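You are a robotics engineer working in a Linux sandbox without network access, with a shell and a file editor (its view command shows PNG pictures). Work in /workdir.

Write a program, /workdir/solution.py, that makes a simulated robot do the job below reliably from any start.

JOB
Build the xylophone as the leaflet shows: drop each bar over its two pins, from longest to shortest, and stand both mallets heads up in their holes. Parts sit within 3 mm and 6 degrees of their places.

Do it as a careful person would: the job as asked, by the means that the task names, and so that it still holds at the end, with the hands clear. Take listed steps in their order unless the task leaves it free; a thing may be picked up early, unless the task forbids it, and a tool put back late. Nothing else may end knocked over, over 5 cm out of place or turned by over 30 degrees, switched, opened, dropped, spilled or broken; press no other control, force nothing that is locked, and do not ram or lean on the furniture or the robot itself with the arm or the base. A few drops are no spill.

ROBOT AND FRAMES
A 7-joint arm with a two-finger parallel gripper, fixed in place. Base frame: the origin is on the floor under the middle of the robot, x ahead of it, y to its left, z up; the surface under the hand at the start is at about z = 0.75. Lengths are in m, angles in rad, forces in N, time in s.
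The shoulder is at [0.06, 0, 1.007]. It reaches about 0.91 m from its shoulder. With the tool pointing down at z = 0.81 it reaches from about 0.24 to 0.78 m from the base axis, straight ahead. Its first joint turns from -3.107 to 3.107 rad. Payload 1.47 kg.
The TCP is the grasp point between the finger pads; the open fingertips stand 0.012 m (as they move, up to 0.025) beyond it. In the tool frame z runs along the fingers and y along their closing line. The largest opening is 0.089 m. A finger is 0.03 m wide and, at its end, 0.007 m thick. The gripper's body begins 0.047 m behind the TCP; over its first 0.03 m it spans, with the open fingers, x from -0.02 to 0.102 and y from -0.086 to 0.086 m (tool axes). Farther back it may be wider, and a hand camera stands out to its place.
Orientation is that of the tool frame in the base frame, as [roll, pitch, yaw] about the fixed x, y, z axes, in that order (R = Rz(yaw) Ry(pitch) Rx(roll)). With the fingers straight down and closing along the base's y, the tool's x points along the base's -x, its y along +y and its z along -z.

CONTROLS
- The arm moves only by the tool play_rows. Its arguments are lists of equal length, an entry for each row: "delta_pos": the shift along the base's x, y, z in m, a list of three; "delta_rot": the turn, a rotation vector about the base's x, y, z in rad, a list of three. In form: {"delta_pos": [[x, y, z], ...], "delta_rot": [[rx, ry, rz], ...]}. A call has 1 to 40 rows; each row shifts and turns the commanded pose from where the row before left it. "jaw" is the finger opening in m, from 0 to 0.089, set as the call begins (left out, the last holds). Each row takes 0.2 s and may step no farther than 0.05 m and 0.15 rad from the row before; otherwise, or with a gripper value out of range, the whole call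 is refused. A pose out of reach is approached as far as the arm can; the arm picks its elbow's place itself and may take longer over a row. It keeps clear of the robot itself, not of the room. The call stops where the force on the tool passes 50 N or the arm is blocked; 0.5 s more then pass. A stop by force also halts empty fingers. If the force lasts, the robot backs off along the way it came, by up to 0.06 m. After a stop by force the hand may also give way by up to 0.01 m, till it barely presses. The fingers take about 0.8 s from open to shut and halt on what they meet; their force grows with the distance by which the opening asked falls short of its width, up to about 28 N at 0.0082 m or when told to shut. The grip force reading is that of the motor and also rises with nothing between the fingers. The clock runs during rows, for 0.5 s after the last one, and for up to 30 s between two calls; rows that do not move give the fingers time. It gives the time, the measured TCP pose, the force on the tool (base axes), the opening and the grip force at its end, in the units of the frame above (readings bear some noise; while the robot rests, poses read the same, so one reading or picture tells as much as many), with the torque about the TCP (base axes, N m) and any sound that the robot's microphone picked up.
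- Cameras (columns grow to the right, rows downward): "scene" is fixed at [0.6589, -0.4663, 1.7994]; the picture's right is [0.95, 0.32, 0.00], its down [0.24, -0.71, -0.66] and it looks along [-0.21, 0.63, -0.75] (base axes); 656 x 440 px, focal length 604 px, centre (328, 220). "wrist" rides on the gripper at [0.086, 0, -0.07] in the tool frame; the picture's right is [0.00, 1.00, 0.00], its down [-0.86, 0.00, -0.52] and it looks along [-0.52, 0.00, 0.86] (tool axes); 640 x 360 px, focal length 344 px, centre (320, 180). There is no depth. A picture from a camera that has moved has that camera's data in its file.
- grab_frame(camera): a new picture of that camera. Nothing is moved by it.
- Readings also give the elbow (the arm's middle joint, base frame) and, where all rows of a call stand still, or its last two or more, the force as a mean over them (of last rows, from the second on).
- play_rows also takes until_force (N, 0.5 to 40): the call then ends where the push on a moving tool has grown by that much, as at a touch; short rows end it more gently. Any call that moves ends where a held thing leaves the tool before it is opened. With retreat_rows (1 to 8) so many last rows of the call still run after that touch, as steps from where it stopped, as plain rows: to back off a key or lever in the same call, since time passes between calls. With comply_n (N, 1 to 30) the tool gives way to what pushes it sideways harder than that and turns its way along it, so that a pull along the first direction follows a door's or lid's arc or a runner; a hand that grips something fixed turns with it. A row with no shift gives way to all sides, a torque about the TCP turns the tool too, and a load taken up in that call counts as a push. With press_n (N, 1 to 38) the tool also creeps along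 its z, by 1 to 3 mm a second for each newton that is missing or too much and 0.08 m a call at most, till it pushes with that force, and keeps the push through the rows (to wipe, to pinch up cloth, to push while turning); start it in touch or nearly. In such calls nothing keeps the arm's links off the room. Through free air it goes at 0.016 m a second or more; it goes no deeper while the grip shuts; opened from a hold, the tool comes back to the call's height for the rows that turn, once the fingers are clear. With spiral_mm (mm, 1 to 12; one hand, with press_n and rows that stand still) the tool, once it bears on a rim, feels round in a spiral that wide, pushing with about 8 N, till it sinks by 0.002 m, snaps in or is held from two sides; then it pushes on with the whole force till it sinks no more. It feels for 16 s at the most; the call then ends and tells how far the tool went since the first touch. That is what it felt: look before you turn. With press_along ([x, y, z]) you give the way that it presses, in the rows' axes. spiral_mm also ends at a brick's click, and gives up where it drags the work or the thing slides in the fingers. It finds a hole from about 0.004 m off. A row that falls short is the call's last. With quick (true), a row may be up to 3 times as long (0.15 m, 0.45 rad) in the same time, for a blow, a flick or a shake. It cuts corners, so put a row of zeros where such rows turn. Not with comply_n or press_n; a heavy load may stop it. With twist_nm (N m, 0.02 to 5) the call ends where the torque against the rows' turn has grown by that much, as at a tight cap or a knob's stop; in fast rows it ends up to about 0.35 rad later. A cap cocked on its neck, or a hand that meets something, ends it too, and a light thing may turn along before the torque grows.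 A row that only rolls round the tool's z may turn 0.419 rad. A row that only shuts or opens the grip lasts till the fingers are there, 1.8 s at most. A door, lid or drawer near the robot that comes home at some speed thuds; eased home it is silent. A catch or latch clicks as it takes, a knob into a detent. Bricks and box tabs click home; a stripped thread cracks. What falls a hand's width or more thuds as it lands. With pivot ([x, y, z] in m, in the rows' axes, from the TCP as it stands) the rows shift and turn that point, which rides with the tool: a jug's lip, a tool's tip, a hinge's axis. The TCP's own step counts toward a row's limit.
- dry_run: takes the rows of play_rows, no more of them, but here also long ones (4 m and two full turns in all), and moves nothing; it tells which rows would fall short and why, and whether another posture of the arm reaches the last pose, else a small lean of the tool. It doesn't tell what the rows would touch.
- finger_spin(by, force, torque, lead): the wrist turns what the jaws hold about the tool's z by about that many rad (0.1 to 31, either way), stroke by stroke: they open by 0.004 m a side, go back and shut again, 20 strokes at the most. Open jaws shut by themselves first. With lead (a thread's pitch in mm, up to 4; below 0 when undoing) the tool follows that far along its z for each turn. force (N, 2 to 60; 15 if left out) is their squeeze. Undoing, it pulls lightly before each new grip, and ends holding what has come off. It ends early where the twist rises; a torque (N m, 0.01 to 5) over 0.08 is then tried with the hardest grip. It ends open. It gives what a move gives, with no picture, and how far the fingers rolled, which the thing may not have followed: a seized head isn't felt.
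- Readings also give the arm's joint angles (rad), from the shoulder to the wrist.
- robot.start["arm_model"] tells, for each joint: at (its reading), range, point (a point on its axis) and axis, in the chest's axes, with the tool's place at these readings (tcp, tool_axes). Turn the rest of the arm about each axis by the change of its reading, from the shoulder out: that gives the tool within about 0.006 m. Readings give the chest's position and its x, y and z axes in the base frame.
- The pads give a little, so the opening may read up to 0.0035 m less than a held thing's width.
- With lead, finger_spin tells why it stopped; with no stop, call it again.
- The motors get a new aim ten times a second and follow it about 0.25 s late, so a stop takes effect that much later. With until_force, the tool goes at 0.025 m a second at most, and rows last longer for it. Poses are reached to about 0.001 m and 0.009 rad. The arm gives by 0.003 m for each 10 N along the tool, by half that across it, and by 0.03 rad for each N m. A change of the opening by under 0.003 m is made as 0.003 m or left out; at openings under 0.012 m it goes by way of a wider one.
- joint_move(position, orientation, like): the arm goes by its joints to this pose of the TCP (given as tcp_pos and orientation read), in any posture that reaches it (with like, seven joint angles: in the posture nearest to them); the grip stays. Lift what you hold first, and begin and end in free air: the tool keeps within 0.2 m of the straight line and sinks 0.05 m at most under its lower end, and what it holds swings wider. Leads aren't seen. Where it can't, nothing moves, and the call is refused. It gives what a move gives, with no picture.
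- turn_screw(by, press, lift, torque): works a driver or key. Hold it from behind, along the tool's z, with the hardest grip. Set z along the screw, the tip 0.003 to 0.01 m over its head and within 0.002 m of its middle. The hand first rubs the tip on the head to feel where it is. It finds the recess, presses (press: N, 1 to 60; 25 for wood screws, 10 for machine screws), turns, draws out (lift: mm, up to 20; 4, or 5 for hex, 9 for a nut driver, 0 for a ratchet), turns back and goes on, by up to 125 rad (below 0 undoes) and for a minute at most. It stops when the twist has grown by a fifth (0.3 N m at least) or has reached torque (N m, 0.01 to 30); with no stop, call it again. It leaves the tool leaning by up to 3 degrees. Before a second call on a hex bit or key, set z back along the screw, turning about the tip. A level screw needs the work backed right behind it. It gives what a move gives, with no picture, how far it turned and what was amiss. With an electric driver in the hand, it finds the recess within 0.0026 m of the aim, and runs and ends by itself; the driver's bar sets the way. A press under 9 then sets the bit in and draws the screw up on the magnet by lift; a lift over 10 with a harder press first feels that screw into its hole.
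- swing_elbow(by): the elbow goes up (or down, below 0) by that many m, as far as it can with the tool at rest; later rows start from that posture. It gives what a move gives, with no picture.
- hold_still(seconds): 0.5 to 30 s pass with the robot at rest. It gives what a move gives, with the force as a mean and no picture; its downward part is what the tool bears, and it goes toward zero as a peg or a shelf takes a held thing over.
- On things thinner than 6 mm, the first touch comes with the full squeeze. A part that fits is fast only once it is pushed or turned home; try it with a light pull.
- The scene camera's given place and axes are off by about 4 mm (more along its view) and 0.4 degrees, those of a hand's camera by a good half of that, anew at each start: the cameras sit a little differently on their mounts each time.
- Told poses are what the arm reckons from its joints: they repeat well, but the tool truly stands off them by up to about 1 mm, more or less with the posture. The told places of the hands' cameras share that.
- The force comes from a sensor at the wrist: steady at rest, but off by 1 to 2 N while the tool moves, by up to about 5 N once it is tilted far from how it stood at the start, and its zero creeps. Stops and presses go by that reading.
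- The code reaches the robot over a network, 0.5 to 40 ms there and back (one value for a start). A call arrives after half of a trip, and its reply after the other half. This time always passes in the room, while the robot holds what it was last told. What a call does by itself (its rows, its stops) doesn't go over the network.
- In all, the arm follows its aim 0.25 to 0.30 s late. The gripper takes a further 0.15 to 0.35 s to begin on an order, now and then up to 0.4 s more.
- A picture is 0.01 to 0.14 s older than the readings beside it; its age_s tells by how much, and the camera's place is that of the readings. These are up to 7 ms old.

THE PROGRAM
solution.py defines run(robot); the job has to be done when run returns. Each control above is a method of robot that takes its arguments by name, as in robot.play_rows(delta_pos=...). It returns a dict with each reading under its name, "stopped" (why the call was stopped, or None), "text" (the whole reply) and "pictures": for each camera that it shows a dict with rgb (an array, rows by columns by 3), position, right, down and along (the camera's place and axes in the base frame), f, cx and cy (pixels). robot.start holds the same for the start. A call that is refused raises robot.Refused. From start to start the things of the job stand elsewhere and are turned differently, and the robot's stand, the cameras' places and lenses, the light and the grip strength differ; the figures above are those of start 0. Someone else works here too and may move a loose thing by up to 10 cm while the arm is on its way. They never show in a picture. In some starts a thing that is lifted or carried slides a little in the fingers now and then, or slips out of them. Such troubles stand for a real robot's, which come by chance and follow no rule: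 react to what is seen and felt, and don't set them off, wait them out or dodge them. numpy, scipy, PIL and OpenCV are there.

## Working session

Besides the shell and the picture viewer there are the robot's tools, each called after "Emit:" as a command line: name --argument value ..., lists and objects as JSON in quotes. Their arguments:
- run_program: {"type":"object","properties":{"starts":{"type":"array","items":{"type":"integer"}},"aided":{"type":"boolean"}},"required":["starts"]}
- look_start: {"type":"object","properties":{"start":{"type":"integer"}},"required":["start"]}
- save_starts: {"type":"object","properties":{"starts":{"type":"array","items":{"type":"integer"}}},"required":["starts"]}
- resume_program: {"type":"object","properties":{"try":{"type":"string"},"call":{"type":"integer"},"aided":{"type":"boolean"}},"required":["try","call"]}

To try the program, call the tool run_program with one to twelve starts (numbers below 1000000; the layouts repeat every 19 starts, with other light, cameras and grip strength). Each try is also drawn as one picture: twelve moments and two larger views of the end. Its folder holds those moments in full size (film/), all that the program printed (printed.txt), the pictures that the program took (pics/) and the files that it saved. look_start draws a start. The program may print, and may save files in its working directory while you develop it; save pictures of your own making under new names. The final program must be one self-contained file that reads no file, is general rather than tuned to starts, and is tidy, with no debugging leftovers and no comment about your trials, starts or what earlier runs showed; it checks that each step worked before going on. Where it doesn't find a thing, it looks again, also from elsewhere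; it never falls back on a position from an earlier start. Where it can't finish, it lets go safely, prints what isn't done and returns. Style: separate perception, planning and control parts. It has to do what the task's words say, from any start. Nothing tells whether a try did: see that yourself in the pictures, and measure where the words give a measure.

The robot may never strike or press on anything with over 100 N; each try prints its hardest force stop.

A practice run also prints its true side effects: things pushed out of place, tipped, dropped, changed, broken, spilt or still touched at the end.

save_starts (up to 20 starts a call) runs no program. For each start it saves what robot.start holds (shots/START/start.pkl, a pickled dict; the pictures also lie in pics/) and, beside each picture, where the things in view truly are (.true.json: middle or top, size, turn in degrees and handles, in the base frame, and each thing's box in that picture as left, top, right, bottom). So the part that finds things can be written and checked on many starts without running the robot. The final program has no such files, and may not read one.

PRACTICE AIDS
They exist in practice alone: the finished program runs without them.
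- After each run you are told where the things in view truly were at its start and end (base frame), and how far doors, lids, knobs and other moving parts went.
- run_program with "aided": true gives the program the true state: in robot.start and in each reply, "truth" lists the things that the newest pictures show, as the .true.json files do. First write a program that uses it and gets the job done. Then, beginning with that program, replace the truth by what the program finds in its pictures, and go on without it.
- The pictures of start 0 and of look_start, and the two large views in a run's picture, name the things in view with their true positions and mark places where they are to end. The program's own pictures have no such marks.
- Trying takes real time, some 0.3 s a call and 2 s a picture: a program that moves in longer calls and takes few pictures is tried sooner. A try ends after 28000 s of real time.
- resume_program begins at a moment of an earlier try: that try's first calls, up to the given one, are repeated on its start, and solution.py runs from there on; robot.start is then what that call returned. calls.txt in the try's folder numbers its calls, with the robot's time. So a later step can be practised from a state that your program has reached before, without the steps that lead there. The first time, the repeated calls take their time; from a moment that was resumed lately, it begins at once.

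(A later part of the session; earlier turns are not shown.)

```bash
cd /workdir; ls runs; cat /tmp/mock.out | tail -40; wc -l src/*.py
```

```text
002_start1
003_start0
004_start0
005_start0
007_start0
008_start1
008_start10
008_start2
008_start3
008_start4
008_start5
008_start6
008_start8
009_start3
010_start1
011_start1
011_start2
011_start3
011_start6
012_start2
013_start1
013_start10
013_start2
013_start3
013_start4
013_start8
014_start11
014_start12
014_start13
014_start3
014_start4
014_start7
014_start9
seed 77 r0.47 b87 t21 filled 10 calls 223 rows 1511 halts 8 cpu 80
     short (-0.022, 137, 'travel<line_up<sink_mallet<stand_mallet 8')
     > mallet 1: the arm fell short (short)
     > putting down: the arm finds no way there
     > mallet 1: the frame isn't to be seen
seed 93 r0.39 b88 t82 filled 10 calls 224 rows 1672 halts 19 cpu 18
     mast (-0.015, 203, 'rise<stand_mallet 9')
     > mallet 1: it has to be laid down and taken anew
seed 99 r0.52 b92 t-169 filled 10 calls 196 rows 1370 halts 112 cpu 18
     mast (0.004, 184, 'travel<view_from<leans<right_mallets 10')
seed 105 r0.43 b64 t74 filled 8 calls 153 rows 1011 halts 4 cpu 12
     > mallet 1: it has to be laid down and taken anew
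     > mallet 1: the arm finds no way there
     > mallet 1: the frame isn't to be seen
seed 119 r0.44 b55 t111 filled 10 calls 176 rows 1195 halts 3 cpu 9
     mast (0.001, 163, 'rise<stand_mallet 9')
seed 124 r0.39 b90 t112 filled 10 calls 285 rows 2245 halts 121 cpu 22
     > mallet 2: its place is out of reach
seed 141 r0.52 b64 t-106 filled 10 calls 195 rows 1388 halts 103 cpu 11
     > mallet 1: it has to be laid down and taken anew
seed 145 r0.48 b87 t-165 filled 10 calls 191 rows 1393 halts 12 cpu 11
     mast (-0.002, 177, 'rise<stand_mallet 9')
seed 157 r0.40 b60 t-93 filled 10 calls 195 rows 1389 halts 106 cpu 10
     > mallet 1: it has to be laid down and taken anew
seed 159 r0.47 b87 t93 filled 10 calls 191 rows 1339 halts 11 cpu 13
     mast (-0.005, 175, 'rise<stand_mallet 9')
seed 164 r0.61 b86 t-74 filled 9 calls 212 rows 1753 halts 8 cpu 29
     short (-0.091, 210, 'travel<take 9')
     > mallet 2: it has to be laid down and taken anew
     > mallet 1: the arm fell short (short)
seed 165 r0.41 b92 t129 filled 10 calls 200 rows 1408 halts 20 cpu 14
     > A mallet leans a little in its hole.
seed 174 r0.51 b88 t81 filled 10 calls 211 rows 1485 halts 9 cpu 12
     > mallet 1: it has to be laid down and taken anew
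  334 src/a_geo.py
  562 src/b_see.py
  417 src/c_plan.py
  119 src/d_ctl.py
  458 src/e_job.py
 1890 total
```

```bash
cd /workdir; cat src/a_geo.py src/c_plan.py
```

```text
"""Builds the xylophone: eight bars over their pins, longest first, then both mallets.

The parts of this file: geometry, models of the things, perception, planning,
control and the job itself. Lengths are in m, angles in rad, forces in N.
"""
import copy
import itertools
from collections import namedtuple

import cv2
import numpy as np
from scipy.spatial.transform import Rotation

# =============================================================================
# Geometry
# =============================================================================

X, Y, Z = np.eye(3)


def unit(v):
    return v / (np.linalg.norm(v, axis=-1, keepdims=True) + 1e-12)


def turn(vector):
    """The matrix of a rotation vector."""
    return Rotation.from_rotvec(vector).as_matrix()


def turn_vector(matrix):
    return Rotation.from_matrix(matrix).as_rotvec()


def wrap(angle):
    return (angle + np.pi) % (2 * np.pi) - np.pi


def heading(v):
    return np.arctan2(v[1], v[0])


def at_z(point, z):
    return np.array([point[0], point[1], z])


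def axes_along(x, up=Z):
    """Axes whose x is the given direction and whose z is as near to `up` as can be."""
    x = unit(x)
    y = unit(np.cross(up, x))
    return np.column_stack([x, y, np.cross(x, y)])


def tool_axes(yaw, pitch=0.0, roll=0.0):
    """Fingers down, camera toward `yaw`; a positive pitch swings the fingers that way."""
    return turn(yaw * Z) @ turn(np.pi * X) @ turn(pitch * Y) @ turn(roll * X)


def tool_angles(axes):
    """The yaw, pitch and roll that tool_axes takes."""
    yaw, pitch, roll = Rotation.from_matrix(turn(np.pi * X) @ axes).as_euler("ZYX")
    return np.array([-yaw, pitch, roll])


class Pose:
    """Axes R and origin t of one frame in another."""

    def __init__(self, R=np.eye(3), t=(0.0, 0.0, 0.0)):
        self.R, self.t = np.asarray(R, float), np.asarray(t, float)

    def __matmul__(self, other):
        return Pose(self.R @ other.R, self.place(other.t))

    def inverse(self):
        return Pose(self.R.T, -self.t @ self.R)

    def place(self, points):
        return np.asarray(points) @ self.R.T + self.t

    def local(self, points):
        return (np.asarray(points) - self.t) @ self.R

    def shifted(self, shift):
        return Pose(self.R, self.t + shift)

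    def nudged(self, step):
        """Shifted by step[:3] and turned by step[3:], both in its own axes."""
        return self @ Pose(turn(step[3:]), step[:3])

    def offset(self, other):
        """The step that nudges this pose onto the other."""
        return np.r_[self.local(other.t), turn_vector(self.R.T @ other.R)]

    @property
    def tilt(self):
        return np.arccos(min(1.0, abs(self.R[2, 2])))


class Box:
    """A solid between two corners that are given in the axes of a pose."""

    def __init__(self, low, high, pose=Pose()):
        self.pose = pose @ Pose(t=np.add(low, high) / 2)
        self.half = np.abs(np.subtract(high, low)) / 2

    def at(self, pose):
        return Box(-self.half, self.half, pose @ self.pose)

    def grown(self, margin):
        return Box(-self.half - margin, self.half + margin, self.pose)

    def distance(self, points):
        """How far the points lie outside; below zero inside."""
        beyond = np.abs(self.pose.local(points)) - self.half
        return np.linalg.norm(np.maximum(beyond, 0), axis=-1) + np.minimum(beyond.max(-1), 0)

    def hides(self, eye, points):
        start = self.pose.local(eye)
        way = self.pose.local(points) - start + 1e-12
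        first, second = (-self.half - start) / way, (self.half - start) / way
        enter, leave = np.minimum(first, second).max(-1), np.maximum(first, second).min(-1)
        return (enter < leave) & (enter < 0.99) & (leave > 0)

    def points(self, spacing):
        """A grid of points over its faces."""
        grid = itertools.product(*(np.linspace(-1, 1, 2 + int(2 * h / spacing)) for h in self.half))
        return self.pose.place([self.half * p for p in grid if np.abs(p).max() == 1])


# =============================================================================
# Models of the things
# =============================================================================

TABLE_Z = 0.75

# Outline samples: where they lie, which way the edge runs, the way from the darker to the
# brighter side (zero where that is open), and the part of the thing that they belong to.
Edges = namedtuple("Edges", "point along brighter part")


def line_edges(part, start, end, brighter=(0, 0, 0), spacing=0.005):
    start, end = np.asarray(start, float), np.asarray(end, float)
    count = max(2, int(np.linalg.norm(end - start) / spacing))
    share = (np.arange(count)[:, None] + 0.5) / count
    return Edges(start + share * (end - start), np.tile(unit(end - start), (count, 1)),
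                 np.tile(brighter, (count, 1)), np.full(count, part))


def ring_edges(part, centre, radius, dark_inside=False, axes=np.eye(3), span=np.pi, count=20):
    angle = (np.arange(count)[:, None] + 0.5) / count * 2 * span - span
    out = np.cos(angle) * axes[:, 0] + np.sin(angle) * axes[:, 1]
    return Edges(centre + radius * out, np.cross(axes[:, 2], out), out * dark_inside,
                 np.full(count, part))


def join(pieces):
    return Edges(*(np.concatenate(column) for column in zip(*pieces)))


class Bar:
    """Origin in the middle of the top face, x along the bar, z up."""

    WIDTH, THICKNESS, HOLE_RADIUS = 0.028, 0.012, 0.0031
    MIDDLE, GRIP_WIDTH = 0 * X, WIDTH

    def __init__(self, colour, hue, hue_slack, length):
        self.name, self.hue, self.hue_slack, self.length = colour + " bar", hue, hue_slack, length
        self.node = 0.276 * length
        self.holes = np.array([-self.node * X, self.node * X])
        self.solids = [Box((-length / 2, -self.WIDTH / 2, -self.THICKNESS),
                           (length / 2, self.WIDTH / 2, 0))]
        self.screens = []

    def edges(self, eye):
        pieces = [ring_edges("hole", hole, self.HOLE_RADIUS) for hole in self.holes]
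        half = np.array([self.length, self.WIDTH, 0]) / 2
        for part, out, along in (("side", Y, X), ("side", -Y, X), ("end", X, Y), ("end", -X, Y)):
            middle, run = half * out, (half - 0.002) * along
            slant = unit(eye - middle) @ out
            depths = [0.0] if slant < 0 else [1.0] if slant < 0.2 else [0.0, 1.0]
            for depth in depths:
                edge = middle - depth * self.THICKNESS * Z
                pieces.append(line_edges(part, edge - run, edge + run, spacing=0.004))
        return join(pieces)


class Mallet:
    """Origin at the tip of the shaft, x from the head to the tip."""

    name = "mallet"
    LENGTH, SHAFT_RADIUS, HEAD_RADIUS, TIP_RADIUS = 0.170, 0.005, 0.012, 0.003
    SHAFT = LENGTH - 2 * HEAD_RADIUS
    HEAD = -(LENGTH - HEAD_RADIUS) * X
    MIDDLE, GRIP_WIDTH = -LENGTH / 2 * X, 2 * SHAFT_RADIUS
    solids = [Box((-SHAFT, -SHAFT_RADIUS, -SHAFT_RADIUS), (0, SHAFT_RADIUS, SHAFT_RADIUS)),
              Box(HEAD - HEAD_RADIUS, HEAD + HEAD_RADIUS)]
    screens = []

    def edges(self, eye):
        across = unit(np.cross(X, eye))
        pieces = [line_edges("shaft", side - 0.005 * X, side - (self.SHAFT - 0.004) * X, spacing=0.003)
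                  for side in (self.SHAFT_RADIUS * across, -self.SHAFT_RADIUS * across)]
        rim = np.cross(across, X) * np.sign(-eye[0])
        pieces.append(ring_edges("tip", 0 * X, self.TIP_RADIUS, span=0.8, count=8,
                                 axes=np.column_stack([rim, np.cross(X, rim), X])))
        sight = unit(eye - self.HEAD)
        pieces.append(ring_edges("head", self.HEAD, self.HEAD_RADIUS, span=2.4, count=24,
                                 axes=axes_along(np.cross(sight, np.cross(sight, X)), sight)))
        return join(pieces)


BARS = [Bar(*colour, length=0.170 - 0.007 * k) for k, colour in enumerate(
    [("red", 3, 22), ("orange", 24, 22), ("yellow", 46, 22), ("green", 109, 32),
     ("teal", 175, 32), ("blue", 224, 32), ("purple", 286, 38), ("pink", 335, 34)])]
MALLET = Mallet()


class Socket:
    """A mallet's hole; the origin is in the middle of its rim."""

    RADIUS, DEPTH = 0.00565, 0.036
    screens = []

    def edges(self, eye, centre=0 * X):
        return ring_edges("socket", centre, self.RADIUS, dark_inside=True)


SOCKET = Socket()


class Frame:
    """Origin on the table under its middle, x toward the mallets' block, z up."""

    name = "frame"
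    FIRST_PIN, PIN_PITCH, PIN_RADIUS, PIN_TOP = -0.1595, 0.040, 0.0019, 0.065
    FELT_BOTTOM, FELT_TOP, FELT_HALF_WIDTH = 0.0424, 0.045, 0.0048
    BLOCK = (0.1455, 0.1975, 0.052, 0.048)       # from x, to x, half width, top
    PLATE = (-0.1955, -0.1855, 0.0673, 0.0545)
    SOCKET_X, SOCKET_Y = 0.1745, 0.026

    def __init__(self):
        self.sockets = [np.array([self.SOCKET_X, y, self.BLOCK[3]])
                        for y in (-self.SOCKET_Y, self.SOCKET_Y)]
        self.pins = [self.seat(bar).place(hole) * (1, 1, 0) for bar in BARS for hole in bar.holes]
        self.screens = [Box((x0, -half, 0), (x1, half, top)) for x0, x1, half, top in (self.BLOCK, self.PLATE)]
        self.solids = self.screens + [Box(pin - self.PIN_RADIUS, pin + self.PIN_RADIUS + 0.063 * Z)
                                      for pin in self.pins]
        for side in (-1, 1):
            start, end = self.rail(side, self.PLATE[1]), self.rail(side, self.BLOCK[0])
            self.solids.append(Box((0, -0.0065, 0), (np.linalg.norm(end - start), 0.0065, self.FELT_TOP),
                                   Pose(axes_along(end - start), start)))

    def seat(self, bar):
        """The pose of a bar that lies over its pins."""
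        x = self.FIRST_PIN + self.PIN_PITCH * BARS.index(bar)
        return Pose(turn(np.pi / 2 * Z), (x, 0, self.FELT_TOP + bar.THICKNESS))

    def stand(self, socket):
        """The pose of a mallet that stands in a socket."""
        return Pose(turn(np.pi / 2 * Y), self.sockets[socket] - SOCKET.DEPTH * Z)

    def rail(self, side, x):
        """The point on the table under the middle line of a rail."""
        narrowing = (BARS[1].node - BARS[0].node) / self.PIN_PITCH
        return np.array([x, side * (BARS[0].node + narrowing * (x - self.FIRST_PIN)), 0])

    def edges(self, eye):
        pieces = [SOCKET.edges(eye, socket) for socket in self.sockets]
        for part, (x0, x1, half, top) in (("block", self.BLOCK), ("plate", self.PLATE)):
            corners = np.array([(x0, -half, top), (x1, -half, top), (x1, half, top), (x0, half, top)])
            for start, end in zip(corners, np.roll(corners, 1, axis=0)):
                trim = 0.003 * unit(end - start)
                pieces.append(line_edges(part, start + trim, end - trim, spacing=0.004))
        for side, out in itertools.product((-1, 1), repeat=2):
            start, end = (self.rail(side, x) + out * self.FELT_HALF_WIDTH * Y for x in (-0.178, 0.138))
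            faces_eye = np.cross(end - start, eye - start)[2] * out > 0
            height = (self.FELT_BOTTOM if faces_eye else self.FELT_TOP) * Z
            pieces.append(line_edges("felt", start + height, end + height, out * Y, spacing=0.006))
        for pin in self.pins:
            across = self.PIN_RADIUS * unit(np.cross(Z, eye - pin))
            pieces += [line_edges("pin", foot + 0.047 * Z, foot + 0.061 * Z, spacing=0.0034)
                       for foot in (pin - across, pin + across)]
        return join(pieces)


FRAME = Frame()

# What goes where, in the order of the leaflet; the poses are given in the frame's axes.
Slot = namedtuple("Slot", "name model pose")
SLOTS = ([Slot(bar.name, bar, FRAME.seat(bar)) for bar in BARS]
         + [Slot(f"mallet {socket + 1}", MALLET, FRAME.stand(socket)) for socket in (0, 1)])


class Hand:
    """The gripper's shape in the tool frame."""

    OPEN, FINGER_THICKNESS = 0.089, 0.007
    LEAST_MARGIN = 0.05     # of a mallet's tip in the wrist camera's picture
    CAMERA = Pose(np.column_stack([Y, unit(np.array([-0.86, 0, -0.52])), unit(np.array([-0.52, 0, 0.86]))]),
                  (0.086, 0, -0.07))
    BODY = [Box((-0.02, -0.06, -0.08), (0.03, 0.06, -0.047)),
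            Box((-0.06, -0.06, -0.26), (0.05, 0.06, -0.09)),
            Box((0.06, -0.025, -0.11), (0.102, 0.025, -0.055))]
    BALLS = np.array([(0, -0.05, -0.015, 0.04), (0, 0.05, -0.015, 0.04), (0, 0, -0.1, 0.06),     # centre, radius
                      (0, 0, -0.18, 0.06), (0.085, 0, -0.08, 0.04)])

    @classmethod
    def view_margin(cls, point):
        """The angle by which a point in front of the fingers stays inside the wrist camera's picture."""
        seen = cls.CAMERA.local(point)
        return 0.48 - abs(np.arctan2(seen[1], seen[2]))

    @staticmethod
    def tip(jaw):
        """How far the fingertips stand beyond the TCP."""
        return np.interp(jaw, (0.028, 0.04, 0.06, 0.089), (0.025, 0.024, 0.021, 0.012))

    @classmethod
    def fingers(cls, jaw):
        tip = cls.tip(jaw)
        taper = ((0.0085, 0, 0.004), (0.0115, 0.004, 0.01), (0.016, 0.01, 0.03), (0.026, 0.03, tip + 0.047))
        return [Box((-0.015, side * jaw / 2, tip - start), (0.015, side * (jaw / 2 + thickness), tip - end))
                for side in (-1, 1) for thickness, start, end in taper]

    @classmethod
    def lowest(cls, tool, jaw):
        """The height of the fingertips' lowest corner."""
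        span = jaw / 2 + cls.FINGER_THICKNESS
        return tool.place(list(itertools.product((-0.015, 0.015), (-span, span), [cls.tip(jaw)])))[:, 2].min()


def solids_at(model, pose):
    return [box.at(pose) for box in model.solids]


# =============================================================================
# Planning
# =============================================================================

SAFE_Z = 1.05           # the hand passes over everything on the table
CARRY_Z = 0.885         # a bar in the hand passes over the pins

# A way for the tool: poses up to free air, a move by the joints to a pose and posture (or None), poses from there on.
Way = namedtuple("Way", "before halt posture after")


def steps_through(start, poses, step=0.045):
    """Poses on straight lines through the given ones, no farther apart than a row may go."""
    steps = []
    for pose in poses:
        shift, rotation = pose.t - start.t, turn_vector(pose.R @ start.R.T)
        count = int(np.ceil(max(np.linalg.norm(shift) / step, np.linalg.norm(rotation) / 0.14) - 0.01))
        steps += [Pose(turn(share * rotation) @ start.R, start.t + share * shift)
                  for share in np.linspace(0, 1, count + 1)[1:]]
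        start = pose if count else start
    return steps


class Reach:
    """The arm's kinematics: which poses it reaches, and by which way."""

    STRETCH = 0.642         # from the shoulder to the wrist, a little short of a straight arm
    INNER = 0.6             # swings from place to place stay within this radius
    MAST = (-0.1025, 0.17)  # the post on the robot's own stand
    MAST_RADIUS, LINK_RADIUS, SHOULDER_RADIUS = 0.02, 0.045, 0.065
< truncated lines 365-460 >
...urn np.inf
            cost = max(cost, 0.1 * abs(joints[6]) + 3 * ramp(abs(joints[6]), 2.4, 3.1)
                       + 2 * ramp(joints[5], 0.35, 0.1) + ramp(joints[3], 0.85, 0.65))
        return cost

    def best(self, options):
        """Of (cost, poses to reach, plan) options, the plan with the least cost and strain."""
        best, least = None, np.inf
        for cost, tools, plan in sorted(options, key=lambda option: option[0]):
            if cost >= least:
                break
            total = cost + self.strain(*tools)
            if total < least:
                best, least = plan, total
        return best

    # ---- ways ----

    def raised(self, tool, z):
        """The pose lifted to at least z, and shifted as far as the arm needs for that."""
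        lifted, out = tool.shifted(max(0.0, z - tool.t[2]) * Z), self.outward(tool.t)
        if self.joints(lifted) is not None:
            return lifted
        ways = [-out] if self.radius(tool.t) > 0.55 else [out, np.cross(out, Z), -out, np.cross(Z, out)]
        shifted = (lifted.shifted(by * way) for by in np.arange(0.015, 0.25, 0.015) for way in ways)
        return next((pose for pose in shifted if self.joints(pose) is not None), lifted)

    def climb(self, tool, z):
        """Poses from this one up to z, as straight as the arm allows."""
        count = int(np.ceil(max(0.0, z - tool.t[2]) / 0.09))
        return [tool] + [self.raised(tool, height) for height in np.linspace(tool.t[2], z, count + 1)[1:]]

    def route(self, start, twist, goal, z):
        """Poses from start to goal: up to z, round the base without overturning the last joint, down."""
        if np.linalg.norm((goal.t - start.t)[:2]) + 0.1 * np.linalg.norm(start.offset(goal)[3:]) < 0.01:
            return steps_through(start, [goal])
        up, down = self.climb(start, z), self.climb(goal, z)[::-1]
        first, last = (np.r_[self.bearing(pose.t), min(self.INNER, self.radius(pose.t)), pose.t[2], tool_angles(pose.R)]
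                       for pose in (up[-1], down[0]))
        goal_joints = self.joints(goal)
        goal_twist = wrap(last[0] - last[3]) if goal_joints is None else goal_joints[6]
        yaw = first[3] + last[0] - first[0] - (goal_twist - twist)
        last[3] = yaw + wrap(last[3] - yaw)
        change = np.abs(last - first)
        count = 1 + int(max((self.INNER * change[0] + change[1] + change[2]) / 0.04, change[3:].sum() / 0.13))
        swing = [Pose(tool_axes(*angles), at_z(self.shoulder + radius * turn(bearing * Z)[:, 0], height))
                 for bearing, radius, height, *angles in np.linspace(first, last, count + 1)]
        if change[0] + change[3:].sum() < 0.6:
            swing = steps_through(up[-1], down[:1])[:-1]
        return steps_through(start, up + [self.raised(pose, z) for pose in swing] + down)

    def trouble(self, joints, poses):
        """A cost for following the poses from this posture; it is infinite where the arm would fall short."""
        cost, ease = 0.0, self.ease(joints)
        least = min(-0.3, ease - 0.1)
        for pose in poses:
            before, joints = joints, self.converge(joints, pose)
            ease = -np.inf if joints is None else self.ease(joints)
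            if ease < least:
                return np.inf
            cost += max(0.0, 1 - ease) ** 2 + ramp(np.abs(joints - before).max(), 0.4, 0.9)
        return cost + 4 * max(0.0, 1 - ease)

    def way(self, start, joints, goal, z, onward):
        """The easiest way to the goal and the poses onward from it, or None.

        If need be, it halts in free air to swing the elbow.
        """
        direct, onward = self.route(start, joints[6], goal, z), steps_through(goal, onward, 0.025)
        best, least = Way([], None, None, direct), self.trouble(joints, direct + onward) - 1.0
        ahead = np.clip(self.bearing(start.t), -1.4, 1.4)
        front = Pose(tool_axes(ahead), at_z(self.shoulder + 0.42 * turn(ahead * Z)[:, 0], SAFE_Z))
        for stop, halt, extra in ((start, start, 0), (front, front, 0), (front, goal, 5), (start, goal, 8)):
            if least <= extra:
                break
            stop, halt = self.raised(stop, SAFE_Z), self.raised(halt, SAFE_Z)
            before = self.route(start, joints[6], stop, SAFE_Z)
            cost = extra + self.trouble(joints, before)
            for aside in self.ELBOW_SWINGS:
                posture = self.posture(halt, aside) if cost < least else None
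                if posture is not None and self.ease(posture) >= 1:
                    after = self.route(halt, posture[6], goal, z)
                    total = cost + self.trouble(posture, after + onward)
                    if total < least:
                        best, least = Way(before, halt, posture, after), total
        return best if least < np.inf else None


def tool_pose(reading):
    return Pose(Rotation.from_euler("xyz", reading["orientation"]).as_matrix(), reading["tcp_pos"])


def looking_at(target, yaw, pitch, distance, aside=0.0):
    """The tool pose from which the wrist camera sees the target at that distance."""
    axes = tool_axes(yaw, pitch)
    return Pose(axes, target - axes @ Hand.CAMERA.place((aside, -0.13 * distance, distance)))


def look_pose(reach, target, distance, aside=0.0, lowest=0.0):
    """A reachable pose that looks down on the target, with the TCP no lower than `lowest`."""
    pitches = (0.35, 0.5, 0.65, 0.8, 0.95, 0.1, -0.15) if reach.radius(target) > 0.34 else (0.1, -0.15, 0.35)
    for swing, pitch in itertools.product((0, 0.6, 1.2), pitches):
        for farther in np.arange(0, 0.3, 0.02):
            tool = looking_at(target, reach.bearing(target) + swing, pitch, distance + farther, aside)
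            if tool.t[2] >= lowest:
                break
        if reach.radius(tool.t) > 0.23 and reach.joints(tool) is not None:
            return tool
    return None


def plan_order(reach, frame):
    """The slots in the leaflet's order; of the sockets the far one comes first, to be out of the way."""
    return SLOTS[:len(BARS)] + sorted(SLOTS[len(BARS):], key=lambda slot: -reach.radius(frame.place(slot.pose.t)))


def hand_points(jaw):
    """Points on the fingers, and on the rest of the hand."""
    return (np.vstack([box.points(0.008) for box in Hand.fingers(jaw)]),
            np.vstack([box.points(0.02) for box in Hand.BODY]))


def clearance(points, obstacles):
    return min([box.distance(points).min() for box in obstacles] + [0.1])


def near(obstacles, point, within):
    return [box for box in obstacles if box.distance(point) < within]


Grasp = namedtuple("Grasp", "tool jaw")
APPROACH = 0.05


def backed_off(tool, by=APPROACH):
    return tool.shifted(-by * tool.R[:, 2])


def grasp_options(candidates, obstacles, tried):
    """Turns (cost, grasp) candidates into options; tight or tried ones cost more."""
    points = {}
    for cost, grasp in candidates:
        if grasp.jaw not in points:
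            points[grasp.jaw] = hand_points(grasp.jaw)
        fingers, body = (np.vstack([grasp.tool.place(part), backed_off(grasp.tool).place(part)])
                         for part in points[grasp.jaw])
        room = clearance(fingers, near(obstacles, grasp.tool.t, 0.07))
        body_room = min(clearance(body, obstacles), body[:, 2].min() - LYING_Z - 0.012)
        if room > -0.001 and body_room > 0.002:
            again = sum(np.linalg.norm(grasp.tool.t - old.t) < 0.009 for old in tried)
            yield (cost + 4 * ramp(room, 0.003, -0.001) + 2 * ramp(body_room, 0.015, 0.002) + 2 * again,
                   (grasp.tool, backed_off(grasp.tool)), grasp)


def sunk(axes, point, floor, jaw, depth, normal):
    """The tool over a point, its fingertips `depth` past it but above the floor; and the depth left."""
    corners = np.array([(x, 0, Hand.tip(0.0)) for x in (-0.015, 0.015)]) @ axes.T
    way, slope = axes[:, 2], -axes[:, 2] @ normal
    full = (depth + (corners @ normal).min()) / slope
    allowed = min(full, (floor - min(Hand.lowest(Pose(axes, point), gap) for gap in (jaw, jaw / 2))) / way[2])
    return Pose(axes, point + allowed * way), depth - (full - allowed) * slope


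def plan_bar_grasp(reach, bar, pose, obstacles, tried, twists):
    """Across the bar near its middle, square to it unless reach or room forbid that.

    With a twist the closing fingers turn the bar on the spot.
    """
    floor = solids_at(bar, pose)[0].points(1.0)[:, 2].min() + 0.0008
    candidates = []
    for flip, twist in itertools.product((0, np.pi), twists):
        lying = pose.nudged(np.r_[0, 0, 0, 0, 0, flip])
        roll = np.arcsin(lying.R[2, 1])
        skews = [0.0] + ([-roll * share for share in (0.35, 0.7, 1.0)] if abs(roll) > 0.15 else [-0.15, 0.15])
        for skew, pitch, along, gap in itertools.product(
                skews, (0, 0.15, 0.3, 0.42, 0.54, 0.66, -0.2), (-0.008, -0.019, -0.03, 0.005, 0.018), (0.012, 0.005)):
            axes = lying.R @ turn(skew * X) @ tool_axes(twist, pitch)
            width = (bar.WIDTH * np.cos(skew) + bar.THICKNESS * abs(np.sin(skew))) / np.cos(twist)
            jaw = round(width + 0.03 * abs(np.tan(twist)) + gap, 4)
            centre = lying.place((along, -bar.THICKNESS / 2 * np.tan(skew), 0))
            tool, depth = sunk(axes, centre, floor, jaw, 0.011, lying.R @ turn(skew * X)[:, 2])
            if depth > 0.004:
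                candidates.append((2 * abs(pitch) + 40 * abs(along + 0.008) + 3 * (skew != 0) + 4 * abs(skew) + 3 * abs(twist)
                                   + 300 * (0.011 - depth) + 0.3 * (gap < 0.01), Grasp(tool, jaw)))
    return reach.best(grasp_options(candidates, near(obstacles, pose.t, 0.25), tried))


def plan_mallet_grasp(reach, pose, obstacles, tried, any_way):
    """Mid-shaft with the hand leaning over the head, so that it leans as far the other way at the socket.

    Taken any way, the mallet is only fit to be laid elsewhere.
    """
    floor = max(pose.place(MALLET.HEAD)[2] - MALLET.HEAD_RADIUS - 0.003, TABLE_Z + 0.0005)
    lying = Pose(axes_along(pose.R[:, 0]), pose.t)
    yaws, pitches = ((0, np.pi), (0, 0.25, -0.25, 0.5)) if any_way else ((0,), (0.8, 0.7, 0.6, 0.9))
    candidates = []
    for spin, yaw, pitch, from_tip, jaw in itertools.product(
            (0, -0.2, 0.2, -0.4, 0.4), yaws, pitches, (0.1, 0.09, 0.11, 0.08), (0.026, 0.018)):
        spun = lying.nudged(np.r_[0, 0, 0, spin, 0, 0])
        pinched = lying.place(-(from_tip - 0.015 * (not any_way)) * X)
        tool, depth = sunk(spun.R @ tool_axes(yaw, pitch), pinched, floor, jaw, 0.015, spun.R[:, 2])
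        margin = 1.0 if any_way else Hand.view_margin(tool.local(pose.t))
        if depth > 0.004 and margin > Hand.LEAST_MARGIN + 0.02:
            candidates.append((3 * abs(spin) + 4 * abs(pitch - pitches[0]) + 30 * abs(from_tip - 0.1) + 0.3 * (jaw < 0.02)
                               + 2 * ramp(margin, 0.17, 0.07) + 200 * (0.015 - depth), Grasp(tool, jaw)))
    return reach.best(grasp_options(candidates, near(obstacles, pose.t, 0.35), tried))


def plan_grasp(reach, model, pose, obstacles, tried):
    if model is MALLET:
        return (plan_mallet_grasp(reach, pose, obstacles, tried, any_way=False)
                or plan_mallet_grasp(reach, pose, obstacles, tried, any_way=True))
    return (plan_bar_grasp(reach, model, pose, obstacles, tried, twists=(0,))
            or plan_bar_grasp(reach, model, pose, obstacles, tried, twists=(-0.3, 0.3, -0.6, 0.6)))


def squared(model, in_hand):
    """A part's pose in the hand once the pads have centred it and turned it square to them."""
    centre = model.solids[0].pose.t
    square = Pose(axes_along(in_hand.R[:, 0] * (1, 0, 1), -Z))
    return square.shifted(in_hand.place(centre) * (1, 0, 1) - square.place(centre))


# Where an insertion is tried, from the measured place.
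TRIAL_OFFSETS = 0.0012 * np.array([0 * X, 0 * X, X, -X, Y, -Y, 0 * X])


def plan_bar_place(reach, seat, in_hand, obstacles):
    """Which way round the bar goes down: the seat's pose for it."""
    body = hand_points(Bar.WIDTH)[1]
    options = []
    for goal in (seat, seat.nudged(np.r_[0, 0, 0, 0, 0, np.pi])):
        tool = goal @ in_hand.inverse()
        room = clearance(tool.place(body), obstacles)
        if room > 0:
            options.append((3 * ramp(room, 0.01, 0), (tool, tool.shifted(0.035 * Z)), goal))
    return reach.best(options)


def release_height(tool, seat):
    """How far over its seat a bar is let go, so that the fingers stay out of the narrow gaps."""
    return np.clip(seat.t[2] - 0.003 - Hand.lowest(tool, Bar.WIDTH), 0, 0.013)


def plan_mallet_place(reach, stand, in_hand, obstacles):
    """From which side the hand stands the mallet up: the stand's pose for it.

    The hand stays on the robot's side of the socket, where the room is known to be free.
    """
    points = np.vstack(hand_points(0.03))
    options = []
    for spin in np.radians(np.arange(0, 360, 10)):
        goal = stand.nudged(np.r_[0, 0, 0, spin, 0, 0])
        tool = goal @ in_hand.inverse()
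        away = backed_off(tool, 0.07)
        sweep = [pose.shifted(up * Z) for pose in (tool, away) for up in (0, 0.04, 0.08, 0.12)]
        room = min(clearance(pose.place(points), obstacles) for pose in sweep)
        leaning_out = -unit(tool.R[:, 2] * (1, 1, 0)) @ reach.outward(stand.t)
        if room > 0.003:
            options.append((3 * ramp(room, 0.02, 0.003) + 5 * ramp(leaning_out, -0.4, 0.6),
                            (tool, away, tool.shifted(0.1 * Z)), goal))
    return reach.best(options)


def plan_righting(reach, head, lean):
    """The tool pose at which the fingertips close on a mallet's head along its lean."""
    options = []
    for side, pitch, roll in itertools.product((-1, 1), (0, 0.25, -0.25, 0.5, -0.5), (0, 0.2, -0.2, 0.35, -0.35)):
        axes = tool_axes(heading(lean) + side * np.pi / 2, pitch, roll)
        tool = Pose(axes, head - (Hand.tip(0.03) - 0.005) * axes[:, 2])
        options.append((abs(pitch) + 3 * abs(roll), (tool, backed_off(tool, 0.03)), tool))
    return reach.best(options)


def plan_place(reach, model, place, in_hand, obstacles):
    return (plan_mallet_place if model is MALLET else plan_bar_place)(reach, place, in_hand, obstacles)


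def plan_lay_down(reach, places, middle, obstacles):
    """The tool pose that lays a part, whose middle is at that pose in the hand, where it is easy to take."""
    points = np.vstack(hand_points(0.045))
    options = []
    for place, flip in itertools.product(places, (0, np.pi)):
        lying = place.nudged(np.r_[0, 0, Bar.THICKNESS, 0, 0, flip])
        tool = lying @ middle.inverse()
        handy = (0.3 < reach.radius(place.t) < 0.66 and reach.bearing(place.t) < 1.9
                 and lying.R[:, 0] @ reach.outward(place.t) > -0.3)
        if handy and clearance(tool.place(points), obstacles) > 0.005:
            options.append((5 * abs(reach.radius(place.t) - 0.47), (tool, tool.shifted(0.1 * Z)), tool))
    return reach.best(options)
```

```bash
cd /workdir; sed -n 25,135p src/c_plan.py; cat src/d_ctl.py
```

```text
    """The arm's kinematics: which poses it reaches, and by which way."""

    STRETCH = 0.642         # from the shoulder to the wrist, a little short of a straight arm
    INNER = 0.6             # swings from place to place stay within this radius
    MAST = (-0.1025, 0.17)  # the post on the robot's own stand
    MAST_RADIUS, LINK_RADIUS, SHOULDER_RADIUS = 0.02, 0.045, 0.065
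    ELBOW_SWINGS = (0.0, 0.12, -0.12, 0.16, 0.19)

    def __init__(self, start):
        model = start["arm_model"]
        self.at, self.range = np.array(model["at"]), np.array(model["range"])
        chest = Pose(np.transpose(start["chest axes"]), start["chest position"])
        self.points, self.axes = chest.place(model["point"]), unit(np.array(model["axis"]) @ chest.R.T)
        self.home = tool_pose(start)
        self.shoulder = self.points[0]
        self.heads = []     # those of the standing mallets, which the forearm has to pass
        self.solved = {}

    def bearing(self, point):
        return heading(point - self.shoulder)

    def radius(self, point):
        return np.linalg.norm((point - self.shoulder)[:2])

    def outward(self, point):
        return unit((point - self.shoulder) * (1, 1, 0))

    # ---- postures ----

    def forward(self, joints):
        """The tool's pose, and a point and the direction of each joint's axis."""
        moved, points, axes = Pose(), [], []
        for point, axis, R in zip(self.points, self.axes, turn(self.axes * (joints - self.at)[:, None])):
            points.append(moved.place(point))
            axes.append(moved.R @ axis)
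            moved = moved @ Pose(R, point - R @ point)
        return moved @ self.home, np.array(points), np.array(axes)

    def converge(self, joints, tool, aside=None):
        """The joint angles near these that give the tool's pose, or None.

        The elbow ends so far to the right of upright, or else where the least motion takes it.
        """
        for _ in range(25):
            pose, points, axes = self.forward(joints)
            jacobian = np.c_[np.cross(axes, pose.t - points), 0.3 * axes].T
            error = np.r_[tool.t - pose.t, 0.3 * turn_vector(tool.R @ pose.R.T)]
            if aside == 0:
                jacobian, error = np.vstack([jacobian, 0.3 * (np.arange(7) == 2)]), np.r_[error, -0.3 * joints[2]]
            elif aside:
                right = np.cross(self.outward(points[5]), Z)
                jacobian = np.vstack([jacobian, np.cross(axes, points[3] - points) @ right * (np.arange(7) < 3)])
                error = np.r_[error, aside - (points[3] - self.shoulder) @ right]
            if np.linalg.norm(error) < 5e-4:
                return joints if np.linalg.norm(points[5] - points[1]) < self.STRETCH + 0.004 * (aside is None) else None
            step = jacobian.T @ np.linalg.solve(jacobian @ jacobian.T + 1e-4 * np.eye(len(error)), error)
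            joints = joints + step / max(1, np.abs(step).max() / 0.5)
        return None

    def posture(self, tool, aside):
        """The joint angles for a pose with the elbow so far to the right of upright, or None."""
        bearing = self.bearing(backed_off(tool, 0.2).t)
        guess = (bearing - 5 * aside, 0.3 + 4 * abs(aside), 6 * aside, 1.7, 0, 1.1, wrap(bearing - tool_angles(tool.R)[0]))
        joints = self.converge(np.array(guess), tool, aside)
        return None if joints is None or abs(joints[4]) > 2.0 else np.r_[joints[:6], wrap(joints[6])]

    def joints(self, tool):
        """The joint angles for a pose, or None. The elbow is upright unless it has to give room."""
        key = np.round(np.r_[tool.t, tool.R.ravel(), len(self.heads)], 3).tobytes()
        if key not in self.solved:
            self.solved[key] = None
            for aside in self.ELBOW_SWINGS:
                joints = self.posture(tool, aside)
                if joints is None and not aside:
                    break
                if joints is not None and self.ease(joints) >= 1:
                    self.solved[key] = joints
                    break
        return self.solved[key]

    def ease(self, joints):
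        """How much room a posture leaves round the arm and in its joints: 1 is ample, 0 the least."""
        pose, points, _ = self.forward(joints)
        hand, radii = pose.place(Hand.BALLS[:, :3]), Hand.BALLS[:, 3]
        links = np.vstack([np.linspace(points[k], points[k + 2], 10) for k in (1, 3)] + [points[6]])
        trunk = np.vstack([np.linspace(at_z(self.shoulder, TABLE_Z), self.shoulder, 8), np.linspace(*points[1:3], 8)])
        to_mast = min(np.linalg.norm(links[:, :2] - self.MAST, axis=1).min() - self.LINK_RADIUS,
                      (np.linalg.norm(hand[:, :2] - self.MAST, axis=1) - radii).min()) - self.MAST_RADIUS
        to_trunk = (np.linalg.norm(hand - trunk[:, None], axis=2) - radii).min() - self.SHOULDER_RADIUS
        to_ends = min((joints - self.range[:, 0]).min(), (self.range[:, 1] - joints).min())
        aside = abs((points[3] - self.shoulder) @ np.cross(self.outward(points[5]), Z))
        to_heads = min([np.linalg.norm(links - head, axis=1).min() for head in self.heads] + [1.0])
        return min((to_mast - 0.015) / 0.028, (to_trunk - 0.015) / 0.025, (to_heads - 0.07) / 0.025,
                   np.interp(to_ends, (-0.35, 0, 0.1), (-0.4, 0.3, 1)), (0.29 - aside) / 0.09)

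    def strain(self, *tools):
        """A cost for the posture at these poses: the last joint near its end, the wrist or the elbow straight."""
        cost = 0.0
        for tool in tools:
            joints = self.joints(tool)
            if joints is None:
                return np.inf
            cost = max(cost, 0.1 * abs(joints[6]) + 3 * ramp(abs(joints[6]), 2.4, 3.1)
                       + 2 * ramp(joints[5], 0.35, 0.1) + ramp(joints[3], 0.85, 0.65))
        return cost

    def best(self, options):
        """Of (cost, poses to reach, plan) options, the plan with the least cost and strain."""
        best, least = None, np.inf
        for cost, tools, plan in sorted(options, key=lambda option: option[0]):
            if cost >= least:
# =============================================================================
# Control
# =============================================================================

class Setback(Exception):
    """A step didn't work out; it may be tried again."""


class Arm:
    """Moves the tool and takes pictures; keeps track of the commanded pose and of the load."""

    def __init__(self, robot):
        self.robot, self.reading = robot, robot.start
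        self.setbacks = (Setback, robot.Refused, np.linalg.LinAlgError)
        self.reach = Reach(robot.start)
        self.aim = self.pose
        self.mount_error = Pose()
        self.load = None        # the model of what the fingers hold
        self.in_hand = Pose()   # its pose in the tool frame

    @property
    def pose(self):
        return tool_pose(self.reading)

    @property
    def jaw(self):
        return self.reading["grip_width"]

    @property
    def joints(self):
        return np.array(self.reading["joint angles"])

    @property
    def load_pose(self):
        return self.pose @ self.in_hand

    @load_pose.setter
    def load_pose(self, pose):
        self.in_hand = self.pose.inverse() @ pose

    def load_solids(self):
        return solids_at(self.load, self.load_pose) if self.load else []

    def tool_for(self, load_pose):
        return load_pose @ self.in_hand.inverse()

    def check_load(self):
        if self.load is not None and self.jaw < 0.5 * self.load.GRIP_WIDTH:
            self.load = None
            raise Setback("it slipped out of the fingers")

    def scene_view(self):
        return View(self.robot.grab_frame(camera="scene")["pictures"]["scene"])

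    def wrist_view(self):
        """A picture from the hand, once that has come to rest."""
        self.reading = self.robot.hold_still(seconds=0.5)
        self.check_load()
        fingers = [box.grown(0.001).at(self.pose) for box in Hand.fingers(self.jaw)]
        return View(self.robot.grab_frame(camera="wrist")["pictures"]["wrist"], fingers, self.mount_error)

    def play(self, poses, step=0.045, **options):
        """Goes through the poses in straight lines; tells whether it got to the last one."""
        steps = steps_through(self.aim, poses, step)
        for first in range(0, len(steps), 40):
            rows = list(zip([self.aim] + steps[first:], steps[first:first + 40]))
            self.reading = self.robot.play_rows(delta_pos=[(new.t - old.t).tolist() for old, new in rows],
                                                delta_rot=[turn_vector(new.R @ old.R.T).tolist() for old, new in rows],
                                                **options)
            self.aim = rows[-1][1]
            lag = self.aim.offset(self.pose)
            arrived = not self.reading["stopped"] and np.linalg.norm(lag[:3]) < 0.003 and np.linalg.norm(lag[3:]) < 0.03
            # Each move lands a little off its aim, so the readings only slowly correct the book-keeping.
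            self.aim = self.aim.nudged(0.15 * lag) if arrived else self.pose
            self.check_load()
            if not arrived:
                return False
        return True

    def move(self, *poses, **options):
        if not self.play(poses, **options):
            raise Setback(f"the arm fell short ({self.reading['stopped'] or 'out of reach'})")

    def travel(self, goal, z, onward=(), **options):
        """To the goal by way of height z, with the elbow where the way and the moves onward need it."""
        way = self.reach.way(self.aim, self.joints, goal, z, onward)
        if way is None:
            raise Setback("the arm finds no way there")
        if way.halt:
            self.move(*way.before, **options)
            note("elbow", self.joints, way.posture)
            self.reading = self.robot.joint_move(position=way.halt.t.tolist(), like=way.posture.tolist(),
                                                 orientation=Rotation.from_matrix(way.halt.R).as_euler("xyz").tolist())
            self.aim = self.pose
            self.check_load()
        self.move(*way.after, **options)

    def feel(self, *poses, force=3.0, step=0.0015):
        """Goes slowly through the poses; tells whether a touch stopped it."""
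        return not self.play(poses, step, until_force=force)

    def rise(self, z):
        self.play(self.reach.climb(self.aim, z))

    def set_jaw(self, jaw):
        self.reading = self.robot.play_rows(delta_pos=[[0, 0, 0]], delta_rot=[[0, 0, 0]], jaw=jaw)

    def grip(self, model, pose):
        """Shuts the fingers on a part that lies at this pose."""
        self.set_jaw(0.0)
        if not 0.6 * model.GRIP_WIDTH < self.jaw < model.GRIP_WIDTH + 0.006:
            raise Setback(f"the fingers shut at {self.jaw:.3f} m")
        self.load, self.in_hand = model, squared(model, self.pose.inverse() @ pose)

    def release(self, gap):
        self.load = None
        self.set_jaw(min(Hand.OPEN, self.jaw + gap))
```

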